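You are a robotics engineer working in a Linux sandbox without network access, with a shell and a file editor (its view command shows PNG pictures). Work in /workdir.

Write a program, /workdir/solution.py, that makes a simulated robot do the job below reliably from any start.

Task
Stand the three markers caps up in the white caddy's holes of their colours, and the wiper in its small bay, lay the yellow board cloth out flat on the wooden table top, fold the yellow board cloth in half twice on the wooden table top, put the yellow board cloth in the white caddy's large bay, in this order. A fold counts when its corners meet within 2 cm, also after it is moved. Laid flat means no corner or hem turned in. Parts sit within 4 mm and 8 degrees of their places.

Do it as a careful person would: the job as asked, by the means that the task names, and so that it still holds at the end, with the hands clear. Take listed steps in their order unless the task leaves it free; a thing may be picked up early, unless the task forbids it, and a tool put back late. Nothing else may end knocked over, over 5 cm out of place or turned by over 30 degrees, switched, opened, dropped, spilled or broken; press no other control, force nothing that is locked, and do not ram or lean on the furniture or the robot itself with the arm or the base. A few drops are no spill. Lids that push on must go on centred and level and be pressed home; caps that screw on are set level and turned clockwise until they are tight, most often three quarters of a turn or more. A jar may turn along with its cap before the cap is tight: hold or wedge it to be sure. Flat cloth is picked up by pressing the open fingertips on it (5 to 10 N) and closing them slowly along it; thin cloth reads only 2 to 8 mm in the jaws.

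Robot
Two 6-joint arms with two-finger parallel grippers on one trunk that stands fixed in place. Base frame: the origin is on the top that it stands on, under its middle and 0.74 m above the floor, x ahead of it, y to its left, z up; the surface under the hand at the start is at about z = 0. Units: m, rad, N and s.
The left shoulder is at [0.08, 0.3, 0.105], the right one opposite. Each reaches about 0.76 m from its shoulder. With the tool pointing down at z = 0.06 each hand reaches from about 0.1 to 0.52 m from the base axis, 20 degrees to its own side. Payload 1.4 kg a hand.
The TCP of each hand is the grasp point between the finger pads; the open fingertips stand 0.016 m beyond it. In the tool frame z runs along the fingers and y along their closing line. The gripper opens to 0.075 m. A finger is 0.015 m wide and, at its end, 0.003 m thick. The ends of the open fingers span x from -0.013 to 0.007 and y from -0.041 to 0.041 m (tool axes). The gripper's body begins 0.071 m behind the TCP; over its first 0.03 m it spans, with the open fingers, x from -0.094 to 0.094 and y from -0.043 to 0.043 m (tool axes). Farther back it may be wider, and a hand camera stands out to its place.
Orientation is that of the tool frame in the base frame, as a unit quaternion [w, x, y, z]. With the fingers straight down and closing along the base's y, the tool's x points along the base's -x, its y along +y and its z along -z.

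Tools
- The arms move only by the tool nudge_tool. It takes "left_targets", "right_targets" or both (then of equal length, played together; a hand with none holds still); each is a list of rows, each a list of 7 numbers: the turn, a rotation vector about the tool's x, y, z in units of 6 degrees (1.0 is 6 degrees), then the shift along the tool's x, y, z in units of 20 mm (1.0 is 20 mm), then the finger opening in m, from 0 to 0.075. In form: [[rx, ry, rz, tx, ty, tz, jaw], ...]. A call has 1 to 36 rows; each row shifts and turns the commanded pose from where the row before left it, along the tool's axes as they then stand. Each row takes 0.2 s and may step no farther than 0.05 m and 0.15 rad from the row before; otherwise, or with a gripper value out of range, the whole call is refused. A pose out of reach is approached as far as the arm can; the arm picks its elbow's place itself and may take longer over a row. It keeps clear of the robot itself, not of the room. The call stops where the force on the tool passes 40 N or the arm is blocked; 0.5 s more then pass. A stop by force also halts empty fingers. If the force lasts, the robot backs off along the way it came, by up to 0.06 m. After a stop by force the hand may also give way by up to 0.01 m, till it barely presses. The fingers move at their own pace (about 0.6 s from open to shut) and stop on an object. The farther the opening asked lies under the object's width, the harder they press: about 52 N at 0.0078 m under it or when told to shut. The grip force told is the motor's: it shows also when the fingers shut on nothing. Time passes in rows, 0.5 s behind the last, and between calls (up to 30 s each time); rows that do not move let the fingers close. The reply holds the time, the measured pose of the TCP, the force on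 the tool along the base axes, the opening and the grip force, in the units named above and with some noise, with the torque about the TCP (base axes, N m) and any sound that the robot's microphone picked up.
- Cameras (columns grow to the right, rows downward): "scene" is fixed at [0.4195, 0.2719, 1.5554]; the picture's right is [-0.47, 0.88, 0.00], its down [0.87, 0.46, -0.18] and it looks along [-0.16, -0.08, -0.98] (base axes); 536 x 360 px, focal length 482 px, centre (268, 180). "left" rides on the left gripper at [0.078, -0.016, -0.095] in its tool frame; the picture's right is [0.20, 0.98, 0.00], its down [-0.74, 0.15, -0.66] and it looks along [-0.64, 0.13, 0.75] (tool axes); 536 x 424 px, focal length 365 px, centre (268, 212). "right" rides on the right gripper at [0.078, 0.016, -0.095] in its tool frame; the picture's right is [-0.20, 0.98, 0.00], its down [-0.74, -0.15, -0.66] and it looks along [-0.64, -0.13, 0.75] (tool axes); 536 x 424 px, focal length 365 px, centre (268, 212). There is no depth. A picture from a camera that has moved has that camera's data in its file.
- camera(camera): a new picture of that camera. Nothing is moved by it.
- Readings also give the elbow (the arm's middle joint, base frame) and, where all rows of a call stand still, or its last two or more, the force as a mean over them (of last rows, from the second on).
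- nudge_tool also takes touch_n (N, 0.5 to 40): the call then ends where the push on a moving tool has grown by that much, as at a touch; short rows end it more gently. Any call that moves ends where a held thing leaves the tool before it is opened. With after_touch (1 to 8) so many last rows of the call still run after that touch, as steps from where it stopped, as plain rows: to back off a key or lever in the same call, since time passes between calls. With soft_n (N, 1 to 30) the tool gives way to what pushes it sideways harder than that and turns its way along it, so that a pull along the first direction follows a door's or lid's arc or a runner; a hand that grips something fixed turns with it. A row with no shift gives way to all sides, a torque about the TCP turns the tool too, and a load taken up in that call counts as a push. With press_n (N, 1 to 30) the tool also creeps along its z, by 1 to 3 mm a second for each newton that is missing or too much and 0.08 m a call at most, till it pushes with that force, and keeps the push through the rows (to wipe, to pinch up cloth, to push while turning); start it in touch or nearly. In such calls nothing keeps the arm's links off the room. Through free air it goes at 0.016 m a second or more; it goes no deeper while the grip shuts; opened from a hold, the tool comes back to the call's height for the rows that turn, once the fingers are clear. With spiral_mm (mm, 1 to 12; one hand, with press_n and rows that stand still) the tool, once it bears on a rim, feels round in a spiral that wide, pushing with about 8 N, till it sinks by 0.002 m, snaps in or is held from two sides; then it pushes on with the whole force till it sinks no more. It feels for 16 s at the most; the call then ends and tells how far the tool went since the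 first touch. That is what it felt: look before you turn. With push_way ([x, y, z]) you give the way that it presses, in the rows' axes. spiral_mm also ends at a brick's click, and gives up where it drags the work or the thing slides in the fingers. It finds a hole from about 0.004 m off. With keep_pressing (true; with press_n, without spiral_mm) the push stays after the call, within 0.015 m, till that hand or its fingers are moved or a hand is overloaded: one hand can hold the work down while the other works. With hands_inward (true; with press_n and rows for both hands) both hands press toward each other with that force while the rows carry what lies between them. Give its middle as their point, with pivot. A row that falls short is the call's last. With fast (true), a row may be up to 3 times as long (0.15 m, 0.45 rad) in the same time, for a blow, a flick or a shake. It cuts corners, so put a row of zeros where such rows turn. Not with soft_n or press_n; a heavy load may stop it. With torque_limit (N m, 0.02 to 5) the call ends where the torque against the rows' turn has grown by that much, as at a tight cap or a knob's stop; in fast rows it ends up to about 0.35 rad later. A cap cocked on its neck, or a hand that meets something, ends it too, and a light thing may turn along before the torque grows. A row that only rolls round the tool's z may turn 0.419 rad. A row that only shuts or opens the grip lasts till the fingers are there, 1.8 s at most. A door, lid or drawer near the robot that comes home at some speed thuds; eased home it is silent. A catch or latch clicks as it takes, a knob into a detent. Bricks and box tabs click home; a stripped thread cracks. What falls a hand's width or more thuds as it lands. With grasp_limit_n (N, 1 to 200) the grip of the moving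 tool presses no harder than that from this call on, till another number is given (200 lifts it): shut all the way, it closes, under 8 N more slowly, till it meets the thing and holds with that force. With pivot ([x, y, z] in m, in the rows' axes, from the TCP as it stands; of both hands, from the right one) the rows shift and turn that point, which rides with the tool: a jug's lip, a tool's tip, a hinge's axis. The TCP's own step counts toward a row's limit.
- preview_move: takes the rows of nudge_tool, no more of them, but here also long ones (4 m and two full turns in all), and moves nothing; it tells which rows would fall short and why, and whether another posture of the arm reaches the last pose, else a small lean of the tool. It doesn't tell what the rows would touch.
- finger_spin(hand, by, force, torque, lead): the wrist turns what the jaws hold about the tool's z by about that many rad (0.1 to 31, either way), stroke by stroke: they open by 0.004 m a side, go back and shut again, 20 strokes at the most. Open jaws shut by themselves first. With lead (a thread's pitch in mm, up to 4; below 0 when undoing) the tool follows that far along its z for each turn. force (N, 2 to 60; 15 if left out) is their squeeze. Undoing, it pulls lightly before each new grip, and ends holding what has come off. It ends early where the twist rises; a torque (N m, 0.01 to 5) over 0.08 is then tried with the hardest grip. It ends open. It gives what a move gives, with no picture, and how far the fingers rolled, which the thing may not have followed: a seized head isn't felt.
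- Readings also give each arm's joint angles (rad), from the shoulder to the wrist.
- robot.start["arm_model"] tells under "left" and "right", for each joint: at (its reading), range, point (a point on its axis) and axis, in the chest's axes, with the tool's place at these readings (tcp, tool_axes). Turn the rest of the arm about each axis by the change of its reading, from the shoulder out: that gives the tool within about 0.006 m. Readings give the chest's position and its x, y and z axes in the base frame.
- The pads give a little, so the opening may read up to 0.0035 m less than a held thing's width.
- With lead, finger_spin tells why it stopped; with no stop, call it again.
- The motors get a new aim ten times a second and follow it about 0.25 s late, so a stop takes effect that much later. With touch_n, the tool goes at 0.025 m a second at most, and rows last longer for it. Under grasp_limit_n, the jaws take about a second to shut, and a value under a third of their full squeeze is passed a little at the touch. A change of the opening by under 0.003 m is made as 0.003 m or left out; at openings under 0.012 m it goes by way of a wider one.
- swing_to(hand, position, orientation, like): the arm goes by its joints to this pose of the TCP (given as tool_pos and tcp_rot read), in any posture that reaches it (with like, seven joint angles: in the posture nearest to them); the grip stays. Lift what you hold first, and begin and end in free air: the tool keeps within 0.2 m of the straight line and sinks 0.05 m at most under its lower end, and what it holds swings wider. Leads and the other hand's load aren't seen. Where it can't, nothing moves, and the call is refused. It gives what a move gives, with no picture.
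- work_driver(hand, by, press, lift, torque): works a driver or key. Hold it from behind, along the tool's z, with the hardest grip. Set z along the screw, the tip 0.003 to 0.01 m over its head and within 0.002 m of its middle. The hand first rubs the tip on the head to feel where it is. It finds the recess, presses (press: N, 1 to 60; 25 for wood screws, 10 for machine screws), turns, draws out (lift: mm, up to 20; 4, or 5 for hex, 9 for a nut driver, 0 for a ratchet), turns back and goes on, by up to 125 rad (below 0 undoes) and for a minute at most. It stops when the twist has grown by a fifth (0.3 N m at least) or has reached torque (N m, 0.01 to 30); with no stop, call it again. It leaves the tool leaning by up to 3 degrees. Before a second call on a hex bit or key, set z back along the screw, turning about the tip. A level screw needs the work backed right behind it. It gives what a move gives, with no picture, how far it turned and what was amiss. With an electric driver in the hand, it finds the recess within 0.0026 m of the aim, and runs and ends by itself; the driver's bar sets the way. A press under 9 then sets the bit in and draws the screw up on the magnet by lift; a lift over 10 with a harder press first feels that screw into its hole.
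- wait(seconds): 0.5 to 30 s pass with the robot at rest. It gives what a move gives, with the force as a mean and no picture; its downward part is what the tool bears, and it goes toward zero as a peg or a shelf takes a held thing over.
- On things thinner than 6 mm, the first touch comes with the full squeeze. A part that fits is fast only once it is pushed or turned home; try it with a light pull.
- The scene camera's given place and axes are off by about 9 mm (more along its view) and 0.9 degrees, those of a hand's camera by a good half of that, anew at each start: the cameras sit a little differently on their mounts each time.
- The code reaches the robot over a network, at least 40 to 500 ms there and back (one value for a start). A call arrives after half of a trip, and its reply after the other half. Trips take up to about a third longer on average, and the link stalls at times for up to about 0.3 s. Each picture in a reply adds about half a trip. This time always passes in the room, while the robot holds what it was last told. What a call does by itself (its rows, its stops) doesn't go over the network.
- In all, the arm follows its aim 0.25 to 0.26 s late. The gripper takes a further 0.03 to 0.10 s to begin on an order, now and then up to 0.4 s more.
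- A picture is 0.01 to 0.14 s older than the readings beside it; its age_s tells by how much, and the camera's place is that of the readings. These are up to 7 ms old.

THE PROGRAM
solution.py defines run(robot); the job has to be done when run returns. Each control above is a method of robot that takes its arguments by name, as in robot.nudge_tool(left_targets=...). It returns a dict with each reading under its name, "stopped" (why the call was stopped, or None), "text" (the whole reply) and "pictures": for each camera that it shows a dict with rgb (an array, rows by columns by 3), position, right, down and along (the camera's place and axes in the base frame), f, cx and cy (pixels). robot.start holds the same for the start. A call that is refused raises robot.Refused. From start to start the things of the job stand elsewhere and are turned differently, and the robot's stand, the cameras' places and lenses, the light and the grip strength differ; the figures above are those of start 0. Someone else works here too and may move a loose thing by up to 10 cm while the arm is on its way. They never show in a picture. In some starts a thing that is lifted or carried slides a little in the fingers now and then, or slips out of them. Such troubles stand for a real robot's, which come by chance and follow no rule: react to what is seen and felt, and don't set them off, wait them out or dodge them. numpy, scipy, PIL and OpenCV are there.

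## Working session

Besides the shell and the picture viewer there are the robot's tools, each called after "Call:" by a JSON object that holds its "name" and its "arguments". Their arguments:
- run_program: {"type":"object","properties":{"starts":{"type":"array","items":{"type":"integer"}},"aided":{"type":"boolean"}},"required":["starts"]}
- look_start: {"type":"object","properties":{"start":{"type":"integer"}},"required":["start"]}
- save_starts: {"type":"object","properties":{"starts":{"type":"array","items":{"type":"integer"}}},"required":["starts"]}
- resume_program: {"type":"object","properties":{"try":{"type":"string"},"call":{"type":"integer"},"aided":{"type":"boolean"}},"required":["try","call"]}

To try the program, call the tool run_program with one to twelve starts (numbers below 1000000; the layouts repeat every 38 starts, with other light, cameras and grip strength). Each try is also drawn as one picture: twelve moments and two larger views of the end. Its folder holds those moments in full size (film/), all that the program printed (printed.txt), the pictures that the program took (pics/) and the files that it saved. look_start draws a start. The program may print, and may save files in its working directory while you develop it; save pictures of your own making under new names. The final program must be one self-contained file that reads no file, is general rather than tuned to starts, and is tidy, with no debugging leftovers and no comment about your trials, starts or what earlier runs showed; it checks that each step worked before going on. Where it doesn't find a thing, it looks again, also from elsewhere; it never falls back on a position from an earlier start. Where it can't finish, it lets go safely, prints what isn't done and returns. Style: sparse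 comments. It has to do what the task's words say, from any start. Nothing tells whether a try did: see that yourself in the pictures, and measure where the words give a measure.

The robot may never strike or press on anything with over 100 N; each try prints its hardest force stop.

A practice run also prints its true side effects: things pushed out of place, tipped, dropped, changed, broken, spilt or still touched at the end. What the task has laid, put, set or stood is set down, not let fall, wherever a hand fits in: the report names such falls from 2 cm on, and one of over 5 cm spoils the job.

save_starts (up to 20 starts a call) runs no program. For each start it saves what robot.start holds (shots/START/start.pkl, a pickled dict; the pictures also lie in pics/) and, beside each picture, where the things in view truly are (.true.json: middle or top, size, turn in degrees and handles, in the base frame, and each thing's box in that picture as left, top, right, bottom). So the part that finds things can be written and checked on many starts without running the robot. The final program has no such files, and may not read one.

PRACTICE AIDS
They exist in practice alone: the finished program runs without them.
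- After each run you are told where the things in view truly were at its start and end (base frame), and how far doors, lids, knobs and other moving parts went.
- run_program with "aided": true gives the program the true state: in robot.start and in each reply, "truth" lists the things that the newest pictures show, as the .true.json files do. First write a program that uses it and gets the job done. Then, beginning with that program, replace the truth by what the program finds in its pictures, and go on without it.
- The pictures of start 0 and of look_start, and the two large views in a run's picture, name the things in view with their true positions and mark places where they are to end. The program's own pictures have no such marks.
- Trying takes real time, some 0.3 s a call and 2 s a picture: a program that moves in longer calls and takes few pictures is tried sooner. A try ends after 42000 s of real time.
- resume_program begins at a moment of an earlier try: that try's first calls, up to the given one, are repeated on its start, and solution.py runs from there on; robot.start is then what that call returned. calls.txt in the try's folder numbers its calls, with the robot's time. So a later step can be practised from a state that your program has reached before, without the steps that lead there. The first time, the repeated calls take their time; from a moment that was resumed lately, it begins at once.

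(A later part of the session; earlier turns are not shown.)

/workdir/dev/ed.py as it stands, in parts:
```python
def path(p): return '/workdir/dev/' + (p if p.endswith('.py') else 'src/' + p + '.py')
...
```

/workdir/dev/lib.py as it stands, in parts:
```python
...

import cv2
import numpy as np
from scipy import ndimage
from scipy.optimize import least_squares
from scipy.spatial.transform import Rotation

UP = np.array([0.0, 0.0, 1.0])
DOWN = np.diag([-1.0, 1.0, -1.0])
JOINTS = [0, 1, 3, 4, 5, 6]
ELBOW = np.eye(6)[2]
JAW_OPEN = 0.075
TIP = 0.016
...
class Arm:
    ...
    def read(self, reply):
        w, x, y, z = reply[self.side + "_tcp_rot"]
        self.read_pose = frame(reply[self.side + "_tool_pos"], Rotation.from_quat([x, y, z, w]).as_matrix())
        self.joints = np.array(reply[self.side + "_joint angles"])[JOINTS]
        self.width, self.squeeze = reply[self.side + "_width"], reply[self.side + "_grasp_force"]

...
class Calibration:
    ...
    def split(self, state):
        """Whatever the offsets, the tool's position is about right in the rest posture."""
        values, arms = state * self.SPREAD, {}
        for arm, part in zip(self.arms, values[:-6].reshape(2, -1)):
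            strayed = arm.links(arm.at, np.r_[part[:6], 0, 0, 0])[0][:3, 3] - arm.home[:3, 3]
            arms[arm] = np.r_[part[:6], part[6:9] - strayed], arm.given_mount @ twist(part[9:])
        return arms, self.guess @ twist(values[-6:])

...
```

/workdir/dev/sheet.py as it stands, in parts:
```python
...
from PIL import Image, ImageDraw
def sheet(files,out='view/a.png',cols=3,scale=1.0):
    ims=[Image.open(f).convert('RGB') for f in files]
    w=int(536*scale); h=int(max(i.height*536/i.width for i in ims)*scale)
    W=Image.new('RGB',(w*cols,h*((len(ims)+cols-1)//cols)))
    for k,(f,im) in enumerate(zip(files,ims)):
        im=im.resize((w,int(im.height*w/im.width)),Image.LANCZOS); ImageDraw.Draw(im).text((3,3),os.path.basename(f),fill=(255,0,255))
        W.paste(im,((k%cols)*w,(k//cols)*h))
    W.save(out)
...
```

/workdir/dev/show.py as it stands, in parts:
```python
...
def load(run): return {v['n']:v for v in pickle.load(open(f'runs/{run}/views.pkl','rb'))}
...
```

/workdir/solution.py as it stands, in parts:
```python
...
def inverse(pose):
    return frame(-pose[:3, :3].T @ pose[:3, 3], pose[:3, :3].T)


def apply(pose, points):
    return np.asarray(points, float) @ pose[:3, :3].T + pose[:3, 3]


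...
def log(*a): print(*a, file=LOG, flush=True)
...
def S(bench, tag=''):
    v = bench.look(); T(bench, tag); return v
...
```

```bash
cd /workdir; ls runs/084_start120/pics | tail -5; ls runs/084_start120 | grep -v stage; sed -n 1,30p dev/src/d_things.py; grep -n "truth" dev/dbg.py dev/dbgc.py | cut -c1-220; python3 - <<'E'
import pickle,glob
f=sorted(glob.glob('runs/084_start120/stage*.pkl'),key=lambda s:int(s.split('stage')[1][:-4]))[-1]
print(f)
E
```

```text
990_right.png
992_right.json
992_right.png
996_right.json
996_right.png
calls.txt
film
film.png
log.txt
pics
printed.txt
solution.py
start.pkl
state1012.pkl
state1019.pkl
state1034.pkl
state1055.pkl
state1068.pkl
state1083.pkl
state1090.pkl
state1105.pkl
state1122.pkl
state1161.pkl
state1190.pkl
state1205.pkl
state1212.pkl
state1225.pkl
state1245.pkl
state1282.pkl
state1349.pkl
state1364.pkl
state1371.pkl
state1384.pkl
state1391.pkl
state1406.pkl
state1413.pkl
state1428.pkl
state1449.pkl
state1456.pkl
state147.pkl
state1471.pkl
state1490.pkl
state1497.pkl
state151.pkl
state1512.pkl
state1533.pkl
state1552.pkl
state1557.pkl
state162.pkl
state213.pkl
state217.pkl
state228.pkl
state27.pkl
state276.pkl
state280.pkl
state291.pkl
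state34.pkl
state342.pkl
state346.pkl
state356.pkl
state365.pkl
state374.pkl
state388.pkl
state422.pkl
state437.pkl
state469.pkl
state485.pkl
state492.pkl
state507.pkl
state52.pkl
state524.pkl
state559.pkl
state590.pkl
state605.pkl
state612.pkl
state62.pkl
state625.pkl
state644.pkl
state681.pkl
state708.pkl
state71.pkl
state725.pkl
state769.pkl
state78.pkl
state782.pkl
state837.pkl
state850.pkl
state89.pkl
state892.pkl
state908.pkl
state953.pkl
state967.pkl
state97.pkl
state997.pkl
views.pkl


# The caddy's frame: origin under its middle, x from the holes toward the large bay.
RIM_TOP, DECK_TOP, BLOCK_TOP, BAY_FLOOR = 0.0264, 0.0151, 0.05, 0.005
CADDY_HALF = np.array([0.153, 0.097])
LARGE_BAY, BAY_HALF = np.array([0.0565, 0.0, BAY_FLOOR]), 0.093
SMALL_BAY = np.array([-0.0741, 0.0013, BAY_FLOOR])
HOLES, RING_RADIUS = np.array([[-0.1308, y, BLOCK_TOP] for y in (-0.06, 0.0, 0.06)]), 0.0175
CADDY_SOLIDS = np.array([
    [(-0.04, -0.097, 0), (0.153, -0.0932, RIM_TOP)], [(-0.04, 0.0932, 0), (0.153, 0.097, RIM_TOP)],
    [(-0.04, -0.097, 0), (-0.036, 0.097, RIM_TOP)], [(0.148, -0.097, 0), (0.153, 0.097, RIM_TOP)],
    [(-0.153, -0.097, 0), (-0.1085, 0.097, BLOCK_TOP)], [(-0.1033, -0.097, 0), (-0.096, 0.097, DECK_TOP)],
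    [(-0.1033, -0.097, 0), (-0.04, -0.0575, DECK_TOP)], [(-0.1033, 0.0575, 0), (-0.04, 0.097, DECK_TOP)]])

# A marker's frame: origin at its foot, x toward its cap.
MARKER_LENGTH, MARKER_RADIUS, TOP_RADIUS = 0.134, 0.0092, 0.0066
BAND_FROM, BAND_TO, CAP_FROM, TAPER_FROM = 0.0315, 0.05, 0.088, 0.122
CAP_MIDDLE, BAND_MIDDLE = (CAP_FROM + MARKER_LENGTH) / 2, (BAND_FROM + BAND_TO) / 2

# The wiper's frame: origin under its middle, x along it.
WIPER_HALF = np.array([0.056, 0.021])
WIPER_TOP, FELT_TOP, WIPER_ROUNDING = 0.0286, 0.0046, 0.003

FREE = [0.08] * 3 + [0.03] * 3
CALIBRATED = [0.015] * 3 + [0.01] * 3
NEARBY = [0.02, 0.03, 0.1, 0.01, 0.01, 0.003]
ON_TABLE = [0.002, 0.002, 0.2, 0.02, 0.02, 0.001]
ON_SOMETHING = [0.15, 0.15, 0.2, 0.02, 0.02, 0.008]


dev/dbg.py:11:        COUNT['pic'] += 1; self.truth = r.get('truth'); log(COUNT['call'], 'camera', k['camera'])
dev/dbg.py:24:    VIEWS.append(dict(n=v.n, picture=dict(v.picture, rgb=Packed(v.picture['rgb'])), side=arm and arm.side, reply={k: x for k, x in self.body.reply.items() if k != 'pictures'}, camera=v.camera.pose, mount=ar
dev/dbg.py:80:    t = [t for t in bench.body.truth or [] if 'cloth' in t['name']]
runs/084_start120/stage1557.pkl
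```

```bash
cd /workdir; python3 -c "
import json,glob
f=glob.glob('shots/0/**/*scene*.true.json',recursive=True)[0]
for t in json.load(open(f)) if isinstance(json.load(open(f)),list) else json.load(open(f)).values(): print(t)
" | cut -c1-600; cat runs/084_start120/printed.txt | tail -5
```

```text
0.0
[{'name': 'green board marker', 'centre': [0.368, 0.357, 0.01], 'size': [0.021, 0.02, 0.134], 'yaw': 111.0, 'tilt': 90, 'foot_top_z': [-0.002, 0.023], 'box': [288, 246, 300, 290]}, {'name': 'blue board marker', 'centre': [0.403, 0.426, 0.01], 'size': [0.021, 0.02, 0.134], 'yaw': 84.0, 'tilt': 90, 'foot_top_z': [-0.002, 0.023], 'box': [294, 269, 323, 308]}, {'name': 'orange board wiper', 'centre': [0.375, 0.5, 0.015], 'size': [0.112, 0.042, 0.029], 'yaw': 173.0, 'tilt': 0, 'foot_top_z': [0.0, 0.029], 'box': [318, 273, 350, 311]}, {'name': 'yellow board cloth', 'centre': [0.189, 0.436, 0.018], '
Stopped: time. Not done: spreading, folding and stowing the cloth.
```

```bash
cd /workdir; cat > dev/t82.py <<'E'
# markers' true offsets in the caddy at the end, from the saved replies
import pickle,glob,sys,numpy as np
sys.path.insert(0,'dev'); sys.path.insert(0,'.')
import solution as S, __main__
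__main__.Packed=S.Packed
class U(pickle.Unpickler):
    def find_class(s,m,n):
        try: return super().find_class(m,n)
        except Exception: return getattr(S,n)
for d in sorted(sum([glob.glob(f'runs/{r}_start*') for r in sys.argv[1].split(',')],[])):
    try: V=U(open(d+'/views.pkl','rb')).load()
    except Exception as e: print(d,e); continue
    last={}; first={}
    for v in V:
        for t in v['reply'].get('truth') or []:
            last[t['name']]=t
            if 'marker' in t['name'] and t['centre'][2]>.06 and t['centre'][0]<.19 and t['centre'][2]<.075: first.setdefault(t['name'],t)
    c=np.array(last['white caddy']['centre']); out=d[-3:]+' caddy %s'%c[:2]
    for k,y in (('red',-.06),('green',0),('blue',.06)):
        n=k+' board marker'
        for T in (first,last):
            if n in T: o=(np.array(T[n]['centre'])-c-[-.1308,y,0])*1000; out+=' %s(%3.0f%3.0f z%d t%d)'%(k[0],o[0],o[1],T[n]['centre'][2]*1000,T[n]['tilt'])
    print(out)
E
python3 dev/t82.py 080,084
```

```text
106 caddy [0.303 0.665] r(  1 -2 z72 t0) r( -0 -2 z72 t0) g(  1 -2 z72 t0) g( -4 -2 z72 t4) b( -0 -2 z72 t0) b( -0 -2 z72 t0)
107 caddy [0.304 0.665] r( -0  2 z72 t0) r( -0  2 z72 t0) g( -0  2 z72 t1) g( -0  2 z72 t0) b( -0  1 z72 t0) b( -0  2 z72 t0)
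108 caddy [0.303 0.665] r( -0  1 z72 t0) r( -0  1 z72 t0) g(  1  0 z72 t0) g(  1  0 z72 t0) b( -1  1 z72 t0) b( -4  1 z72 t4)
109 caddy [0.303 0.665] r( -2 -1 z72 t0) r( -2 -1 z72 t0) g( -1 -1 z72 t0) g( -0 -1 z72 t0) b(  1 -1 z72 t0) b( -0 -1 z72 t0)
110 caddy [0.303 0.665] r(  1 -1 z72 t0) r( -0 -1 z72 t0) g( -0 -1 z72 t0) g( -0  0 z72 t0) b( -3 -1 z72 t0) b( -0 -1 z72 t0)
111 caddy [0.303 0.665] r(  1 -2 z72 t0) r( -0 -2 z72 t0) g( -0 -2 z72 t0) g( -0 -2 z72 t0) b( -0 -2 z72 t0) b( -0 -2 z72 t0)
112 caddy [0.303 0.665] r( -2 -2 z72 t1) r( -2 -2 z72 t0) g( -1 -1 z72 t0) g( -4  1 z72 t5) b(  1 -2 z72 t0) b( -0 -1 z72 t0)
113 caddy [0.303 0.666] r( -0  1 z72 t0) r( -0  1 z72 t0) g( -1  0 z72 t0) g(  1  1 z72 t0) b(  1 -0 z72 t0) b(  1  1 z72 t0)
114 caddy [0.304 0.665] r( -0 -1 z72 t0) r( -0 -0 z72 t0) g( -0 -2 z72 t0) g( -0 -2 z72 t0) b( -0 -2 z72 t0) b( -0 -2 z72 t0)
115 caddy [0.304 0.666] r( -0 -0 z72 t0) r( -0  1 z72 t0) g( -0  1 z72 t0) g( -0  1 z72 t0) b( -0 -0 z72 t1) b( -0  1 z72 t0)
116 caddy [0.303 0.665] r( -1 -0 z72 t0) r( -2 -0 z72 t0) g(  1  0 z72 t0) g( -0  0 z72 t0) b( -3 -0 z72 t0) b( -1 -0 z72 t0)
117 caddy [0.304 0.665] r(  1  2 z72 t0) r( -0  2 z72 t0) g( -0  2 z72 t0) g( -0  2 z72 t0) b( -0  1 z72 t0) b( -0  1 z72 t0)
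118 caddy [0.305 0.665] r( -0 -2 z72 t0) r( -0 -2 z72 t0) g( -1 -2 z72 t0) g( -0 -1 z72 t0) b( -1 -1 z72 t0) b( -5 -1 z72 t5)
119 caddy [0.303 0.665] r(  1 -0 z72 t0) r( -0 -1 z72 t0) g(  1 -1 z72 t0) g( -0 -1 z72 t0) b(  1 -0 z72 t0) b( -0 -0 z72 t0)
120 caddy [0.3   0.665] r(  2 -1 z72 t1) r( -0 -0 z72 t0) g(  2  0 z72 t1) g( -4  0 z72 t4) b(  4 -0 z72 t1) b( -0 -1 z72 t0)
121 caddy [0.304 0.665] r( -1 -0 z72 t0) r( -1 -0 z72 t0) g( -0  1 z72 t0) g( -1  0 z72 t0) b( -0 -0 z72 t0) b( -1 -0 z72 t0)
122 caddy [0.304 0.665] r( -0  2 z72 t0) r( -0  2 z72 t0) g( -1  2 z72 t0) g( -0  2 z72 t0) b( -0  1 z72 t0) b( -0  1 z72 t0)
123 caddy [0.303 0.665] r( -0  1 z72 t1) r( -1 -0 z72 t0) g( -0  2 z72 t0) g( -0  1 z72 t0) b( -0  2 z72 t0) b( -0  1 z72 t0)
124 caddy [0.304 0.665] r(  1 -1 z72 t0) r( -0 -0 z72 t0) g( -0 -2 z72 t0) g( -0 -1 z72 t0) b( -0  1 z72 t0) b( -0  1 z72 t0)
125 caddy [0.303 0.665] r(  1 -2 z72 t0) r( -0 -1 z72 t0) g(  1 -1 z72 t0) g( -0 -1 z72 t0) b(  1  1 z72 t1) b( -0 -0 z72 t0)
126 caddy [0.303 0.665] r( -0 -1 z72 t0) r( -0 -1 z72 t0) g( -1 -1 z72 t0) g( -5  1 z72 t5) b( -0 -0 z72 t0) b( -5  1 z72 t5)
127 caddy [0.305 0.664] r( -0 -1 z72 t0) r( -0 -1 z72 t0) g( -0 -1 z72 t0) g( -1 -1 z72 t0) b( -1 -0 z72 t0) b( -5 -1 z72 t4)
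128 caddy [0.302 0.665] r(  1 -2 z72 t0) r( -0 -2 z72 t0) g(  1  0 z72 t0) g( -0  0 z72 t0) b(  2 -0 z72 t0) b( -0 -0 z72 t0)
129 caddy [0.305 0.665] r( -0 -1 z72 t0) r( -0 -1 z72 t0) g( -1  0 z72 t0) g( -0  0 z72 t0) b( -1 -0 z72 t0) b( -0  1 z72 t0)
```

```bash
cd /workdir; cat > dev/t83.py <<'E'
import pickle,glob,sys,re,numpy as np
sys.path.insert(0,'dev'); sys.path.insert(0,'.')
import solution as S
class U(pickle.Unpickler):
    def find_class(s,m,n):
        try: return super().find_class(m,n)
        except Exception: return getattr(S,n)
for d in sys.argv[1:]:
    d='runs/'+d; V=U(open(d+'/views.pkl','rb')).load()
    st=[(int(l.split()[3]),l.split()[1]) for l in open(d+'/log.txt') if l.startswith('== ') and l.split()[2]=='call']
    print(d); prev={}; seen={}
    for v in V:
        for t in v['reply'].get('truth') or []:
            if 'marker' in t['name'] and t['centre'][2]>.06 and t['centre'][0]<.19 and t['centre'][2]<.075 or t['name']=='white caddy':
                key=(round(t['centre'][0]*1000),round(t['centre'][1]*1000),t['tilt']); n=t['name']
                if key!=prev.get(n): print('  ',v['n'],'(last seen %s)'%seen.get(n),n[:5],key,[s for c,s in st if seen.get(n,v['n'])-30<=c<=v['n']][-6:])
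                prev[n]=key; seen[n]=v['n']
E
python3 dev/t83.py 084_start126 084_start118 084_start120 084_start127 080_start106 080_start112 080_start108 | cut -c1-170
```

```text
runs/084_start126
   6 (last seen None) white (303, 665, 0) []
   46 (last seen None) blue  (172, 725, 0) ['pick_marker', 'insert_marker', 'pick_marker']
   63 (last seen None) green (171, 664, 0) ['insert_marker', 'pick_marker', 'insert_marker', 'pick_marker']
   81 (last seen None) red b (172, 604, 0) ['insert_marker', 'pick_marker', 'insert_marker', 'pick_wiper']
   99 (last seen 96) green (170, 664, 2) ['insert_marker', 'pick_wiper', 'seat_wiper']
   99 (last seen 96) blue  (170, 726, 2) ['insert_marker', 'pick_wiper', 'seat_wiper']
   102 (last seen 99) green (171, 664, 1) ['insert_marker', 'pick_wiper', 'seat_wiper']
   102 (last seen 99) blue  (171, 726, 1) ['insert_marker', 'pick_wiper', 'seat_wiper']
   105 (last seen 102) blue  (172, 726, 1) ['pick_wiper', 'seat_wiper']
   108 (last seen 105) green (170, 665, 2) ['pick_wiper', 'seat_wiper']
   108 (last seen 105) blue  (170, 726, 2) ['pick_wiper', 'seat_wiper']
   111 (last seen 108) green (169, 665, 2) ['pick_wiper', 'seat_wiper']
   114 (last seen 111) green (171, 665, 1) ['pick_wiper', 'seat_wiper']
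   114 (last seen 111) blue  (171, 726, 1) ['pick_wiper', 'seat_wiper']
   117 (last seen 114) green (172, 665, 0) ['seat_wiper']
   117 (last seen 114) blue  (172, 726, 0) ['seat_wiper']
   120 (last seen 117) green (170, 664, 2) ['seat_wiper']
   120 (last seen 117) blue  (170, 726, 2) ['seat_wiper']
   122 (last seen 120) green (171, 665, 1) []
   122 (last seen 120) blue  (171, 726, 1) []
   125 (last seen 122) green (172, 665, 0) []
   125 (last seen 122) blue  (172, 726, 0) []
   128 (last seen 125) green (171, 664, 1) []
   128 (last seen 125) blue  (171, 726, 1) []
   131 (last seen 128) green (167, 666, 5) []
   131 (last seen 128) blue  (169, 725, 3) []
   134 (last seen 131) blue  (170, 726, 1) []
   137 (last seen 134) blue  (171, 726, 1) []
   142 (last seen 137) blue  (172, 726, 0) ['put_back', 'pick_wiper']
   160 (last seen 156) green (168, 666, 5) ['put_back', 'pick_wiper', 'seat_wiper']
   160 (last seen 156) blue  (170, 726, 2) ['put_back', 'pick_wiper', 'seat_wiper']
   163 (last seen 160) green (167, 666, 5) ['put_back', 'pick_wiper', 'seat_wiper']
   163 (last seen 160) blue  (169, 726, 3) ['put_back', 'pick_wiper', 'seat_wiper']
   166 (last seen 163) blue  (171, 726, 2) ['put_back', 'pick_wiper', 'seat_wiper']
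   174 (last seen 166) blue  (167, 726, 5) ['put_back', 'pick_wiper', 'seat_wiper', 'press_home', 'put_away']
runs/084_start118
   6 (last seen None) white (303, 665, 0) []
   46 (last seen None) blue  (173, 724, 0) ['pick_marker', 'insert_marker', 'pick_marker']
   46 (last seen 42) white (304, 665, 0) ['pick_marker', 'insert_marker', 'pick_marker']
   71 (last seen None) green (173, 663, 0) ['pick_marker', 'insert_marker', 'pick_marker']
   71 (last seen 67) blue  (174, 724, 0) ['pick_marker', 'insert_marker', 'pick_marker']
   91 (last seen None) red b (174, 603, 0) ['pick_marker', 'insert_marker', 'pick_wiper']
   91 (last seen 87) green (174, 663, 0) ['pick_marker', 'insert_marker', 'pick_wiper']
   91 (last seen 87) blue  (174, 723, 0) ['pick_marker', 'insert_marker', 'pick_wiper']
   91 (last seen 87) white (305, 665, 0) ['pick_marker', 'insert_marker', 'pick_wiper']
   106 (last seen 102) green (172, 664, 2) ['insert_marker', 'pick_wiper', 'seat_wiper']
   106 (last seen 102) blue  (171, 724, 2) ['insert_marker', 'pick_wiper', 'seat_wiper']
   108 (last seen 106) blue  (171, 723, 3) ['insert_marker', 'pick_wiper', 'seat_wiper']
   111 (last seen 108) green (173, 663, 1) ['insert_marker', 'pick_wiper', 'seat_wiper']
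   111 (last seen 108) blue  (173, 724, 1) ['insert_marker', 'pick_wiper', 'seat_wiper']
   114 (last seen 111) green (173, 664, 1) ['insert_marker', 'pick_wiper', 'seat_wiper']
   117 (last seen 114) green (171, 664, 3) ['pick_wiper', 'seat_wiper']
   117 (last seen 114) blue  (170, 724, 4) ['pick_wiper', 'seat_wiper']
   119 (last seen 117) green (172, 664, 2) ['pick_wiper', 'seat_wiper']
   119 (last seen 117) blue  (171, 724, 3) ['pick_wiper', 'seat_wiper']
   122 (last seen 119) green (174, 664, 1) ['pick_wiper', 'seat_wiper']
   122 (last seen 119) blue  (174, 724, 1) ['pick_wiper', 'seat_wiper']
   125 (last seen 122) blue  (173, 724, 1) ['seat_wiper']
   128 (last seen 125) green (173, 664, 1) ['seat_wiper']
   131 (last seen 128) green (173, 664, 2) ['seat_wiper']
   131 (last seen 128) blue  (172, 724, 2) ['seat_wiper']
   134 (last seen 131) green (174, 664, 0) []
   134 (last seen 131) blue  (174, 724, 1) []
   137 (last seen 134) green (173, 664, 1) []
   137 (last seen 134) blue  (173, 723, 1) []
   139 (last seen 137) green (174, 664, 0) []
   139 (last seen 137) blue  (174, 724, 0) []
   141 (last seen 139) green (174, 664, 1) []
   141 (last seen 139) blue  (173, 724, 1) []
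   149 (last seen 141) green (174, 664, 0) ['press_home', 'put_away']
   149 (last seen 141) blue  (169, 724, 5) ['press_home', 'put_away']
runs/084_start120
   6 (last seen None) white (303, 665, 0) []
   50 (last seen None) blue  (173, 725, 1) ['pick_marker', 'insert_marker']
   71 (last seen None) green (171, 665, 1) ['pick_marker', 'insert_marker', 'pick_marker']
   71 (last seen 67) blue  (172, 724, 0) ['pick_marker', 'insert_marker', 'pick_marker']
   73 (last seen 71) green (170, 664, 0) ['pick_marker', 'insert_marker', 'pick_marker']
   73 (last seen 71) blue  (172, 725, 0) ['pick_marker', 'insert_marker', 'pick_marker']
   89 (last seen None) red b (171, 604, 1) ['insert_marker', 'pick_marker', 'insert_marker', 'pick_wiper']
   89 (last seen 85) blue  (172, 724, 0) ['insert_marker', 'pick_marker', 'insert_marker', 'pick_wiper']
   91 (last seen 89) red b (171, 604, 0) ['insert_marker', 'pick_marker', 'insert_marker', 'pick_wiper']
   104 (last seen 100) blue  (171, 724, 0) ['pick_marker', 'insert_marker', 'pick_wiper', 'seat_wiper']
   107 (last seen 104) green (168, 665, 4) ['insert_marker', 'pick_wiper', 'seat_wiper']
   107 (last seen 104) blue  (169, 724, 3) ['insert_marker', 'pick_wiper', 'seat_wiper']
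   110 (last seen 107) blue  (170, 724, 2) ['insert_marker', 'pick_wiper', 'seat_wiper']
   116 (last seen 113) blue  (171, 724, 2) ['pick_wiper', 'seat_wiper']
   119 (last seen 116) blue  (171, 725, 1) ['pick_wiper', 'seat_wiper']
   122 (last seen 119) green (169, 665, 3) ['pick_wiper', 'seat_wiper']
   122 (last seen 119) blue  (169, 724, 3) ['pick_wiper', 'seat_wiper']
   124 (last seen 122) green (170, 664, 2) ['seat_wiper']
   124 (last seen 122) blue  (170, 724, 2) ['seat_wiper']
   127 (last seen 124) green (171, 664, 1) ['seat_wiper']
   127 (last seen 124) blue  (171, 724, 1) ['seat_wiper']
   130 (last seen 127) green (170, 664, 2) ['seat_wiper']
   130 (last seen 127) blue  (170, 724, 2) ['seat_wiper']
   133 (last seen 130) green (167, 666, 5) []
   133 (last seen 130) blue  (168, 724, 3) []
   133 (last seen 130) white (302, 665, 0) []
   136 (last seen 133) blue  (170, 724, 2) []
   142 (last seen 139) green (167, 666, 4) []
   142 (last seen 139) blue  (169, 725, 2) []
   145 (last seen 142) blue  (169, 724, 3) []
   151 (last seen 145) green (168, 666, 4) ['put_back', 'pick_wiper']
   151 (last seen 145) blue  (172, 724, 0) ['put_back', 'pick_wiper']
   169 (last seen 165) green (170, 664, 2) ['put_back', 'pick_wiper', 'seat_wiper']
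   169 (last seen 165) blue  (170, 725, 1) ['put_back', 'pick_wiper', 'seat_wiper']
   172 (last seen 169) green (169, 664, 2) ['put_back', 'pick_wiper', 'seat_wiper']
   172 (last seen 169) blue  (169, 724, 2) ['put_back', 'pick_wiper', 'seat_wiper']
   175 (last seen 172) green (169, 664, 3) ['put_back', 'pick_wiper', 'seat_wiper']
   178 (last seen 175) green (169, 665, 2) ['put_back', 'pick_wiper', 'seat_wiper']
   181 (last seen 178) green (170, 665, 1) ['pick_wiper', 'seat_wiper']
   181 (last seen 178) blue  (170, 724, 1) ['pick_wiper', 'seat_wiper']
   184 (last seen 181) green (169, 664, 2) ['pick_wiper', 'seat_wiper']
   184 (last seen 181) blue  (169, 724, 2) ['pick_wiper', 'seat_wiper']
   187 (last seen 184) green (170, 665, 1) ['seat_wiper']
   187 (last seen 184) blue  (170, 724, 1) ['seat_wiper']
   190 (last seen 187) green (172, 665, 0) ['seat_wiper']
   190 (last seen 187) blue  (171, 724, 0) ['seat_wiper']
   193 (last seen 190) green (169, 665, 3) ['seat_wiper']
   193 (last seen 190) blue  (169, 724, 2) ['seat_wiper']
   196 (last seen 193) green (168, 663, 3) []
   196 (last seen 193) blue  (168, 724, 3) []
   199 (last seen 196) green (172, 665, 0) []
   199 (last seen 196) blue  (171, 724, 0) []
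   202 (last seen 199) green (169, 664, 2) []
   202 (last seen 199) blue  (169, 724, 2) []
   205 (last seen 202) green (169, 665, 2) []
   205 (last seen 202) blue  (170, 724, 2) []
   208 (last seen 205) green (170, 664, 2) []
   208 (last seen 205) blue  (170, 723, 1) []
   211 (last seen 208) green (171, 665, 1) []
   211 (last seen 208) blue  (171, 724, 0) []
   217 (last seen 211) green (172, 665, 0) ['put_back', 'pick_wiper']
   217 (last seen 211) blue  (172, 723, 0) ['put_back', 'pick_wiper']
   235 (last seen 231) green (170, 665, 2) ['put_back', 'pick_wiper', 'seat_wiper']
   235 (last seen 231) blue  (170, 724, 2) ['put_back', 'pick_wiper', 'seat_wiper']
   238 (last seen 235) green (169, 665, 2) ['put_back', 'pick_wiper', 'seat_wiper']
   238 (last seen 235) blue  (169, 724, 3) ['put_back', 'pick_wiper', 'seat_wiper']
   241 (last seen 238) green (170, 665, 1) ['put_back', 'pick_wiper', 'seat_wiper']
   241 (last seen 238) blue  (170, 724, 1) ['put_back', 'pick_wiper', 'seat_wiper']
   245 (last seen 243) green (169, 665, 2) ['put_back', 'pick_wiper', 'seat_wiper']
   245 (last seen 243) blue  (169, 724, 2) ['put_back', 'pick_wiper', 'seat_wiper']
   248 (last seen 245) blue  (169, 724, 3) ['pick_wiper', 'seat_wiper']
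   251 (last seen 248) green (170, 665, 1) ['seat_wiper']
   251 (last seen 248) blue  (170, 724, 2) ['seat_wiper']
   254 (last seen 251) green (170, 665, 2) ['seat_wiper']
   257 (last seen 254) red b (169, 605, 0) ['seat_wiper']
   257 (last seen 254) green (165, 666, 5) ['seat_wiper']
   257 (last seen 254) blue  (167, 724, 4) ['seat_wiper']
   257 (last seen 254) white (301, 665, 0) ['seat_wiper']
   260 (last seen 257) red b (169, 604, 0) ['seat_wiper']
   260 (last seen 257) blue  (165, 724, 5) ['seat_wiper']
   263 (last seen 260) red b (169, 605, 0) []
   266 (last seen 263) green (166, 666, 5) []
   272 (last seen 269) green (165, 666, 5) []
   298 (last seen 294) blue  (166, 724, 5) ['put_back', 'pick_wiper', 'seat_wiper']
   301 (last seen 298) blue  (166, 724, 4) ['put_back', 'pick_wiper', 'seat_wiper']
   304 (last seen 301) green (166, 666, 5) ['put_back', 'pick_wiper', 'seat_wiper']
   310 (last seen 307) green (166, 666, 4) ['pick_wiper', 'seat_wiper']
   310 (last seen 307) blue  (170, 724, 0) ['pick_wiper', 'seat_wiper']
   313 (last seen 310) red b (169, 604, 0) ['pick_wiper', 'seat_wiper']
   313 (last seen 310) green (166, 664, 4) ['pick_wiper', 'seat_wiper']
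   313 (last seen 310) blue  (166, 724, 4) ['pick_wiper', 'seat_wiper']
   316 (last seen 313) green (169, 664, 1) ['seat_wiper']
   316 (last seen 313) blue  (170, 724, 0) ['seat_wiper']
   323 (last seen 319) green (170, 664, 0) ['seat_wiper']
   329 (last seen 326) green (168, 664, 2) []
   332 (last seen 329) blue  (167, 728, 4) []
   335 (last seen 332) green (169, 664, 1) []
   335 (last seen 332) blue  (170, 724, 0) []
   338 (last seen 335) green (170, 664, 0) []
   340 (last seen 338) green (168, 664, 2) []
   340 (last seen 338) blue  (169, 724, 1) []
   346 (last seen 340) green (170, 664, 0) ['put_back', 'pick_wiper']
   346 (last seen 340) blue  (170, 724, 0) ['put_back', 'pick_wiper']
   372 (last seen 363) red b (169, 605, 0) ['put_back', 'pick_wiper', 'seat_wiper', 'press_home']
   372 (last seen 363) green (165, 665, 4) ['put_back', 'pick_wiper', 'seat_wiper', 'press_home']
   372 (last seen 363) blue  (169, 724, 0) ['put_back', 'pick_wiper', 'seat_wiper', 'press_home']
   372 (last seen 363) white (300, 665, 0) ['put_back', 'pick_wiper', 'seat_wiper', 'press_home']
runs/084_start127
   6 (last seen None) white (303, 665, 0) []
   46 (last seen None) blue  (173, 724, 0) ['pick_marker', 'insert_marker', 'pick_marker']
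   46 (last seen 42) white (304, 665, 0) ['pick_marker', 'insert_marker', 'pick_marker']
   65 (last seen None) green (174, 663, 0) ['pick_marker', 'insert_marker', 'pick_marker']
   65 (last seen 61) blue  (173, 723, 0) ['insert_marker', 'pick_marker', 'insert_marker', 'pick_marker']
   65 (last seen 61) white (305, 664, 0) ['insert_marker', 'pick_marker', 'insert_marker', 'pick_marker']
   87 (last seen None) red b (174, 603, 0) ['pick_marker', 'insert_marker', 'pick_wiper']
   102 (last seen 98) green (172, 663, 2) ['insert_marker', 'pick_wiper', 'seat_wiper']
   102 (last seen 98) blue  (172, 723, 1) ['insert_marker', 'pick_wiper', 'seat_wiper']
   105 (last seen 102) green (171, 662, 3) ['insert_marker', 'pick_wiper', 'seat_wiper']
   105 (last seen 102) blue  (171, 722, 2) ['insert_marker', 'pick_wiper', 'seat_wiper']
   108 (last seen 105) blue  (169, 723, 5) ['insert_marker', 'pick_wiper', 'seat_wiper']
   111 (last seen 108) green (169, 662, 4) ['pick_wiper', 'seat_wiper']
   1217 (last seen 1211) blue  (169, 723, 4) ['stow']
   1228 (last seen 1221) green (170, 662, 4) ['stow', 'slide']
   1239 (last seen 1232) green (173, 663, 0) ['slide', 'slide']
runs/080_start106
   6 (last seen None) white (303, 665, 0) []
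   43 (last seen None) blue  (172, 723, 0) ['pick_marker', 'insert_marker', 'pick_marker']
   65 (last seen None) green (173, 663, 0) ['pick_marker', 'insert_marker', 'pick_marker']
   65 (last seen 61) white (304, 665, 0) ['insert_marker', 'pick_marker', 'insert_marker', 'pick_marker']
   83 (last seen None) red b (173, 603, 0) ['pick_marker', 'insert_marker', 'pick_wiper']
   99 (last seen 95) green (172, 663, 1) ['pick_marker', 'insert_marker', 'pick_wiper', 'seat_wiper']
   99 (last seen 95) blue  (172, 723, 1) ['pick_marker', 'insert_marker', 'pick_wiper', 'seat_wiper']
   108 (last seen 99) red b (172, 603, 0) ['insert_marker', 'pick_wiper', 'seat_wiper', 'press_home', 'put_away']
   108 (last seen 99) green (168, 663, 4) ['insert_marker', 'pick_wiper', 'seat_wiper', 'press_home', 'put_away']
   108 (last seen 99) blue  (172, 723, 0) ['insert_marker', 'pick_wiper', 'seat_wiper', 'press_home', 'put_away']
   108 (last seen 99) white (303, 665, 0) ['insert_marker', 'pick_wiper', 'seat_wiper', 'press_home', 'put_away']
runs/080_start112
   6 (last seen None) white (303, 665, 0) []
   48 (last seen None) blue  (173, 723, 0) ['pick_marker', 'insert_marker', 'pick_marker']
   48 (last seen 44) white (304, 665, 0) ['pick_marker', 'insert_marker', 'pick_marker']
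   68 (last seen None) green (171, 664, 0) ['pick_marker', 'insert_marker', 'pick_marker']
   89 (last seen None) red b (170, 603, 1) ['pick_marker', 'insert_marker', 'pick_wiper']
   89 (last seen 85) green (172, 664, 0) ['insert_marker', 'pick_marker', 'insert_marker', 'pick_wiper']
   89 (last seen 85) white (303, 665, 0) ['insert_marker', 'pick_marker', 'insert_marker', 'pick_wiper']
   103 (last seen 99) red b (170, 603, 0) ['insert_marker', 'pick_wiper', 'seat_wiper']
   103 (last seen 99) blue  (172, 723, 1) ['insert_marker', 'pick_wiper', 'seat_wiper']
   106 (last seen 103) red b (171, 603, 0) ['insert_marker', 'pick_wiper', 'seat_wiper']
   106 (last seen 103) green (171, 664, 1) ['insert_marker', 'pick_wiper', 'seat_wiper']
   106 (last seen 103) blue  (171, 723, 1) ['insert_marker', 'pick_wiper', 'seat_wiper']
   109 (last seen 106) green (169, 664, 2) ['pick_wiper', 'seat_wiper']
   109 (last seen 106) blue  (169, 723, 3) ['pick_wiper', 'seat_wiper']
   112 (last seen 109) blue  (170, 723, 2) ['pick_wiper', 'seat_wiper']
   115 (last seen 112) green (169, 664, 3) ['pick_wiper', 'seat_wiper']
   115 (last seen 112) blue  (169, 723, 3) ['pick_wiper', 'seat_wiper']
   118 (last seen 115) green (170, 664, 2) ['pick_wiper', 'seat_wiper']
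   118 (last seen 115) blue  (170, 723, 2) ['pick_wiper', 'seat_wiper']
   121 (last seen 118) green (171, 664, 1) ['pick_wiper', 'seat_wiper']
   121 (last seen 118) blue  (171, 723, 1) ['pick_wiper', 'seat_wiper']
   124 (last seen 121) green (171, 665, 1) ['seat_wiper']
   124 (last seen 121) blue  (172, 724, 1) ['seat_wiper']
   127 (last seen 124) red b (170, 603, 0) ['seat_wiper']
   127 (last seen 124) green (167, 667, 5) ['seat_wiper']
   127 (last seen 124) blue  (170, 724, 2) ['seat_wiper']
   130 (last seen 127) blue  (172, 724, 0) []
   138 (last seen 130) green (168, 666, 5) ['press_home', 'put_away']
runs/080_start108
   6 (last seen None) white (303, 665, 0) []
   44 (last seen None) blue  (171, 726, 0) ['pick_marker', 'insert_marker', 'pick_marker']
   44 (last seen 40) white (304, 665, 0) ['pick_marker', 'insert_marker', 'pick_marker']
   64 (last seen None) green (173, 665, 0) ['insert_marker', 'pick_marker', 'insert_marker', 'pick_marker']
   85 (last seen None) red b (172, 606, 0) ['pick_marker', 'insert_marker', 'pick_wiper']
   85 (last seen 81) green (172, 665, 0) ['insert_marker', 'pick_marker', 'insert_marker', 'pick_wiper']
   100 (last seen 96) red b (173, 606, 0) ['insert_marker', 'pick_wiper', 'seat_wiper']
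   100 (last seen 96) green (171, 665, 1) ['insert_marker', 'pick_wiper', 'seat_wiper']
   100 (last seen 96) blue  (170, 726, 1) ['insert_marker', 'pick_wiper', 'seat_wiper']
   106 (last seen 103) green (170, 665, 2) ['insert_marker', 'pick_wiper', 'seat_wiper']
   106 (last seen 103) blue  (169, 726, 3) ['insert_marker', 'pick_wiper', 'seat_wiper']
   108 (last seen 106) green (172, 665, 1) ['pick_wiper', 'seat_wiper']
   108 (last seen 106) blue  (172, 726, 0) ['pick_wiper', 'seat_wiper']
   111 (last seen 108) red b (172, 606, 0) ['pick_wiper', 'seat_wiper']
   111 (last seen 108) green (170, 665, 2) ['pick_wiper', 'seat_wiper']
   111 (last seen 108) blue  (170, 726, 2) ['pick_wiper', 'seat_wiper']
   111 (last seen 108) white (303, 665, 0) ['pick_wiper', 'seat_wiper']
   114 (last seen 111) green (172, 665, 1) ['pick_wiper', 'seat_wiper']
   114 (last seen 111) blue  (172, 726, 1) ['pick_wiper', 'seat_wiper']
   123 (last seen 114) green (173, 665, 0) ['pick_wiper', 'seat_wiper', 'press_home', 'put_away']
   123 (last seen 114) blue  (168, 726, 4) ['pick_wiper', 'seat_wiper', 'press_home', 'put_away']
```

```bash
cd /workdir; sed -n 20,30p dev/dbg.py | cut -c1-400; cat > dev/t84.py <<'E'
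# the markers' tops in the tool's frame while the wiper is seated
import pickle,glob,sys,re,numpy as np
sys.path.insert(0,'dev'); sys.path.insert(0,'.')
import solution as S
class U(pickle.Unpickler):
    def find_class(s,m,n):
        try: return super().find_class(m,n)
        except Exception: return getattr(S,n)
rows=[]
for d in sorted(sum([glob.glob(f'runs/{r}_start*') for r in sys.argv[1].split(',')],[])):
    V=U(open(d+'/views.pkl','rb')).load()
    st=[(int(l.split()[3]),l.split()[1]) for l in open(d+'/log.txt') if l.startswith('== ') and l.split()[2]=='call']
    for v in V:
        s=[s for c,s in st if c<v['n']]
        if not s or s[-1]!='seat_wiper' or v['side']!='left': continue
        T={t['name']:t for t in v['reply'].get('truth') or []}
        if 'white caddy' not in T: continue
        pose=v['camera']@np.linalg.inv(v['mount'])
        for k in ('red','green','blue'):
            t=T.get(k+' board marker')
            if t:
                top=np.array(t['centre'])+[-.067*np.sin(np.radians(t['tilt'])),0,.067]
                rows.append((d[-3:],k[0],t['tilt'],*(S.apply(S.inverse(pose),top)*1000),v['reply']['left_width']*1000,np.degrees(np.arcsin(pose[0,2]))))
import matplotlib; matplotlib.use('Agg'); import matplotlib.pyplot as P
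f,a=P.subplots(1,2,figsize=(15,6))
R=np.array([r[2:] for r in rows]); R=R[R[:,4]>30]
for ax,(i,j) in zip(a,((1,2),(1,3))): c=ax.scatter(R[:,i],R[:,j],c=R[:,0],cmap='jet',s=12); ax.grid()
a[0].set_ylabel('y');a[1].set_ylabel('z'); P.colorbar(c); P.savefig('view/a.png',dpi=70); print(np.percentile(R[:,5],[5,50,95]))
E
python3 dev/t84.py 080,084
```

```text
    def __init__(s, rgb): s.data = cv2.imencode('.jpg', rgb, [cv2.IMWRITE_JPEG_QUALITY, 96, cv2.IMWRITE_JPEG_SAMPLING_FACTOR, cv2.IMWRITE_JPEG_SAMPLING_FACTOR_444])[1].tobytes()
    def __reduce__(s): return eval, ("__import__('cv2').imdecode(__import__('numpy').frombuffer(d, 'uint8'), 1)", dict(d=s.data))
def look(self, arm=None):
    v = _look(self, arm); v.n = COUNT['call']; v.fits = []
    VIEWS.append(dict(n=v.n, picture=dict(v.picture, rgb=Packed(v.picture['rgb'])), side=arm and arm.side, reply={k: x for k, x in self.body.reply.items() if k != 'pictures'}, camera=v.camera.pose, mount=arm and arm.mount, offsets=arm and arm.offsets, truth=self.body.truth, fits=v.fits, cast=self.casts['scene' if arm is None else arm.side]))
    return v
Bench.look = look
QUIET = []
def quiet(f):
    def g(view, *a, **k):
        QUIET.append(1); r = f(view, *a, **k); QUIET.pop()Traceback (most recent call last):
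  File "/workdir/dev/t84.py", line 24, in <module>
    import matplotlib; matplotlib.use('Agg'); import matplotlib.pyplot as P
    ^^^^^^^^^^^^^^^^^
ModuleNotFoundError: No module named 'matplotlib'
```

```bash
cd /workdir; python3 - <<'E'
s=open('dev/t84.py').read(); s=s[:s.index('import matplotlib')]+'''
import cv2
R=np.array([r[2:] for r in rows]); R=R[R[:,4]>30]; im=np.full((600,1300,3),255,np.uint8)
col=[(200,200,200),(255,128,0),(0,180,0),(0,200,255),(0,0,255),(128,0,128),(0,0,0)]
for x in range(-100,101,20): cv2.line(im,(650+6*x,0),(650+6*x,600),(230,230,230)); cv2.putText(im,str(x),(640+6*x,595),0,.4,(0,0,0))
for y in range(-80,-39,10): cv2.line(im,(0,(abs(y)-35)*6),(1300,(abs(y)-35)*6),(230,230,230)); cv2.putText(im,'|y|%d'%-y,(0,(abs(y)-35)*6),0,.4,(0,0,0))
for z in range(50,121,10): cv2.line(im,(0,300+(z-50)*4),(1300,300+(z-50)*4),(230,230,230)); cv2.putText(im,'z%d'%-z,(0,300+(z-50)*4),0,.4,(0,0,0))
for t,x,y,z,*_ in R[np.argsort(R[:,0])]:
    c=col[min(int(t),6)]; cv2.circle(im,(int(650+6*x),int((abs(y)-35)*6)),3,c,-1); cv2.circle(im,(int(650+6*x),int(300+(-z-50)*4)),3,c,-1)
cv2.imwrite('view/a.png',im); print(np.percentile(R[:,5],[5,50,95]),np.median(R[:,2]))
'''
open('dev/t84.py','w').write(s)
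E
python3 dev/t84.py 080,084
```

```text
[-1.3777 -0.5838  0.056 ] 59.17005169421005
```

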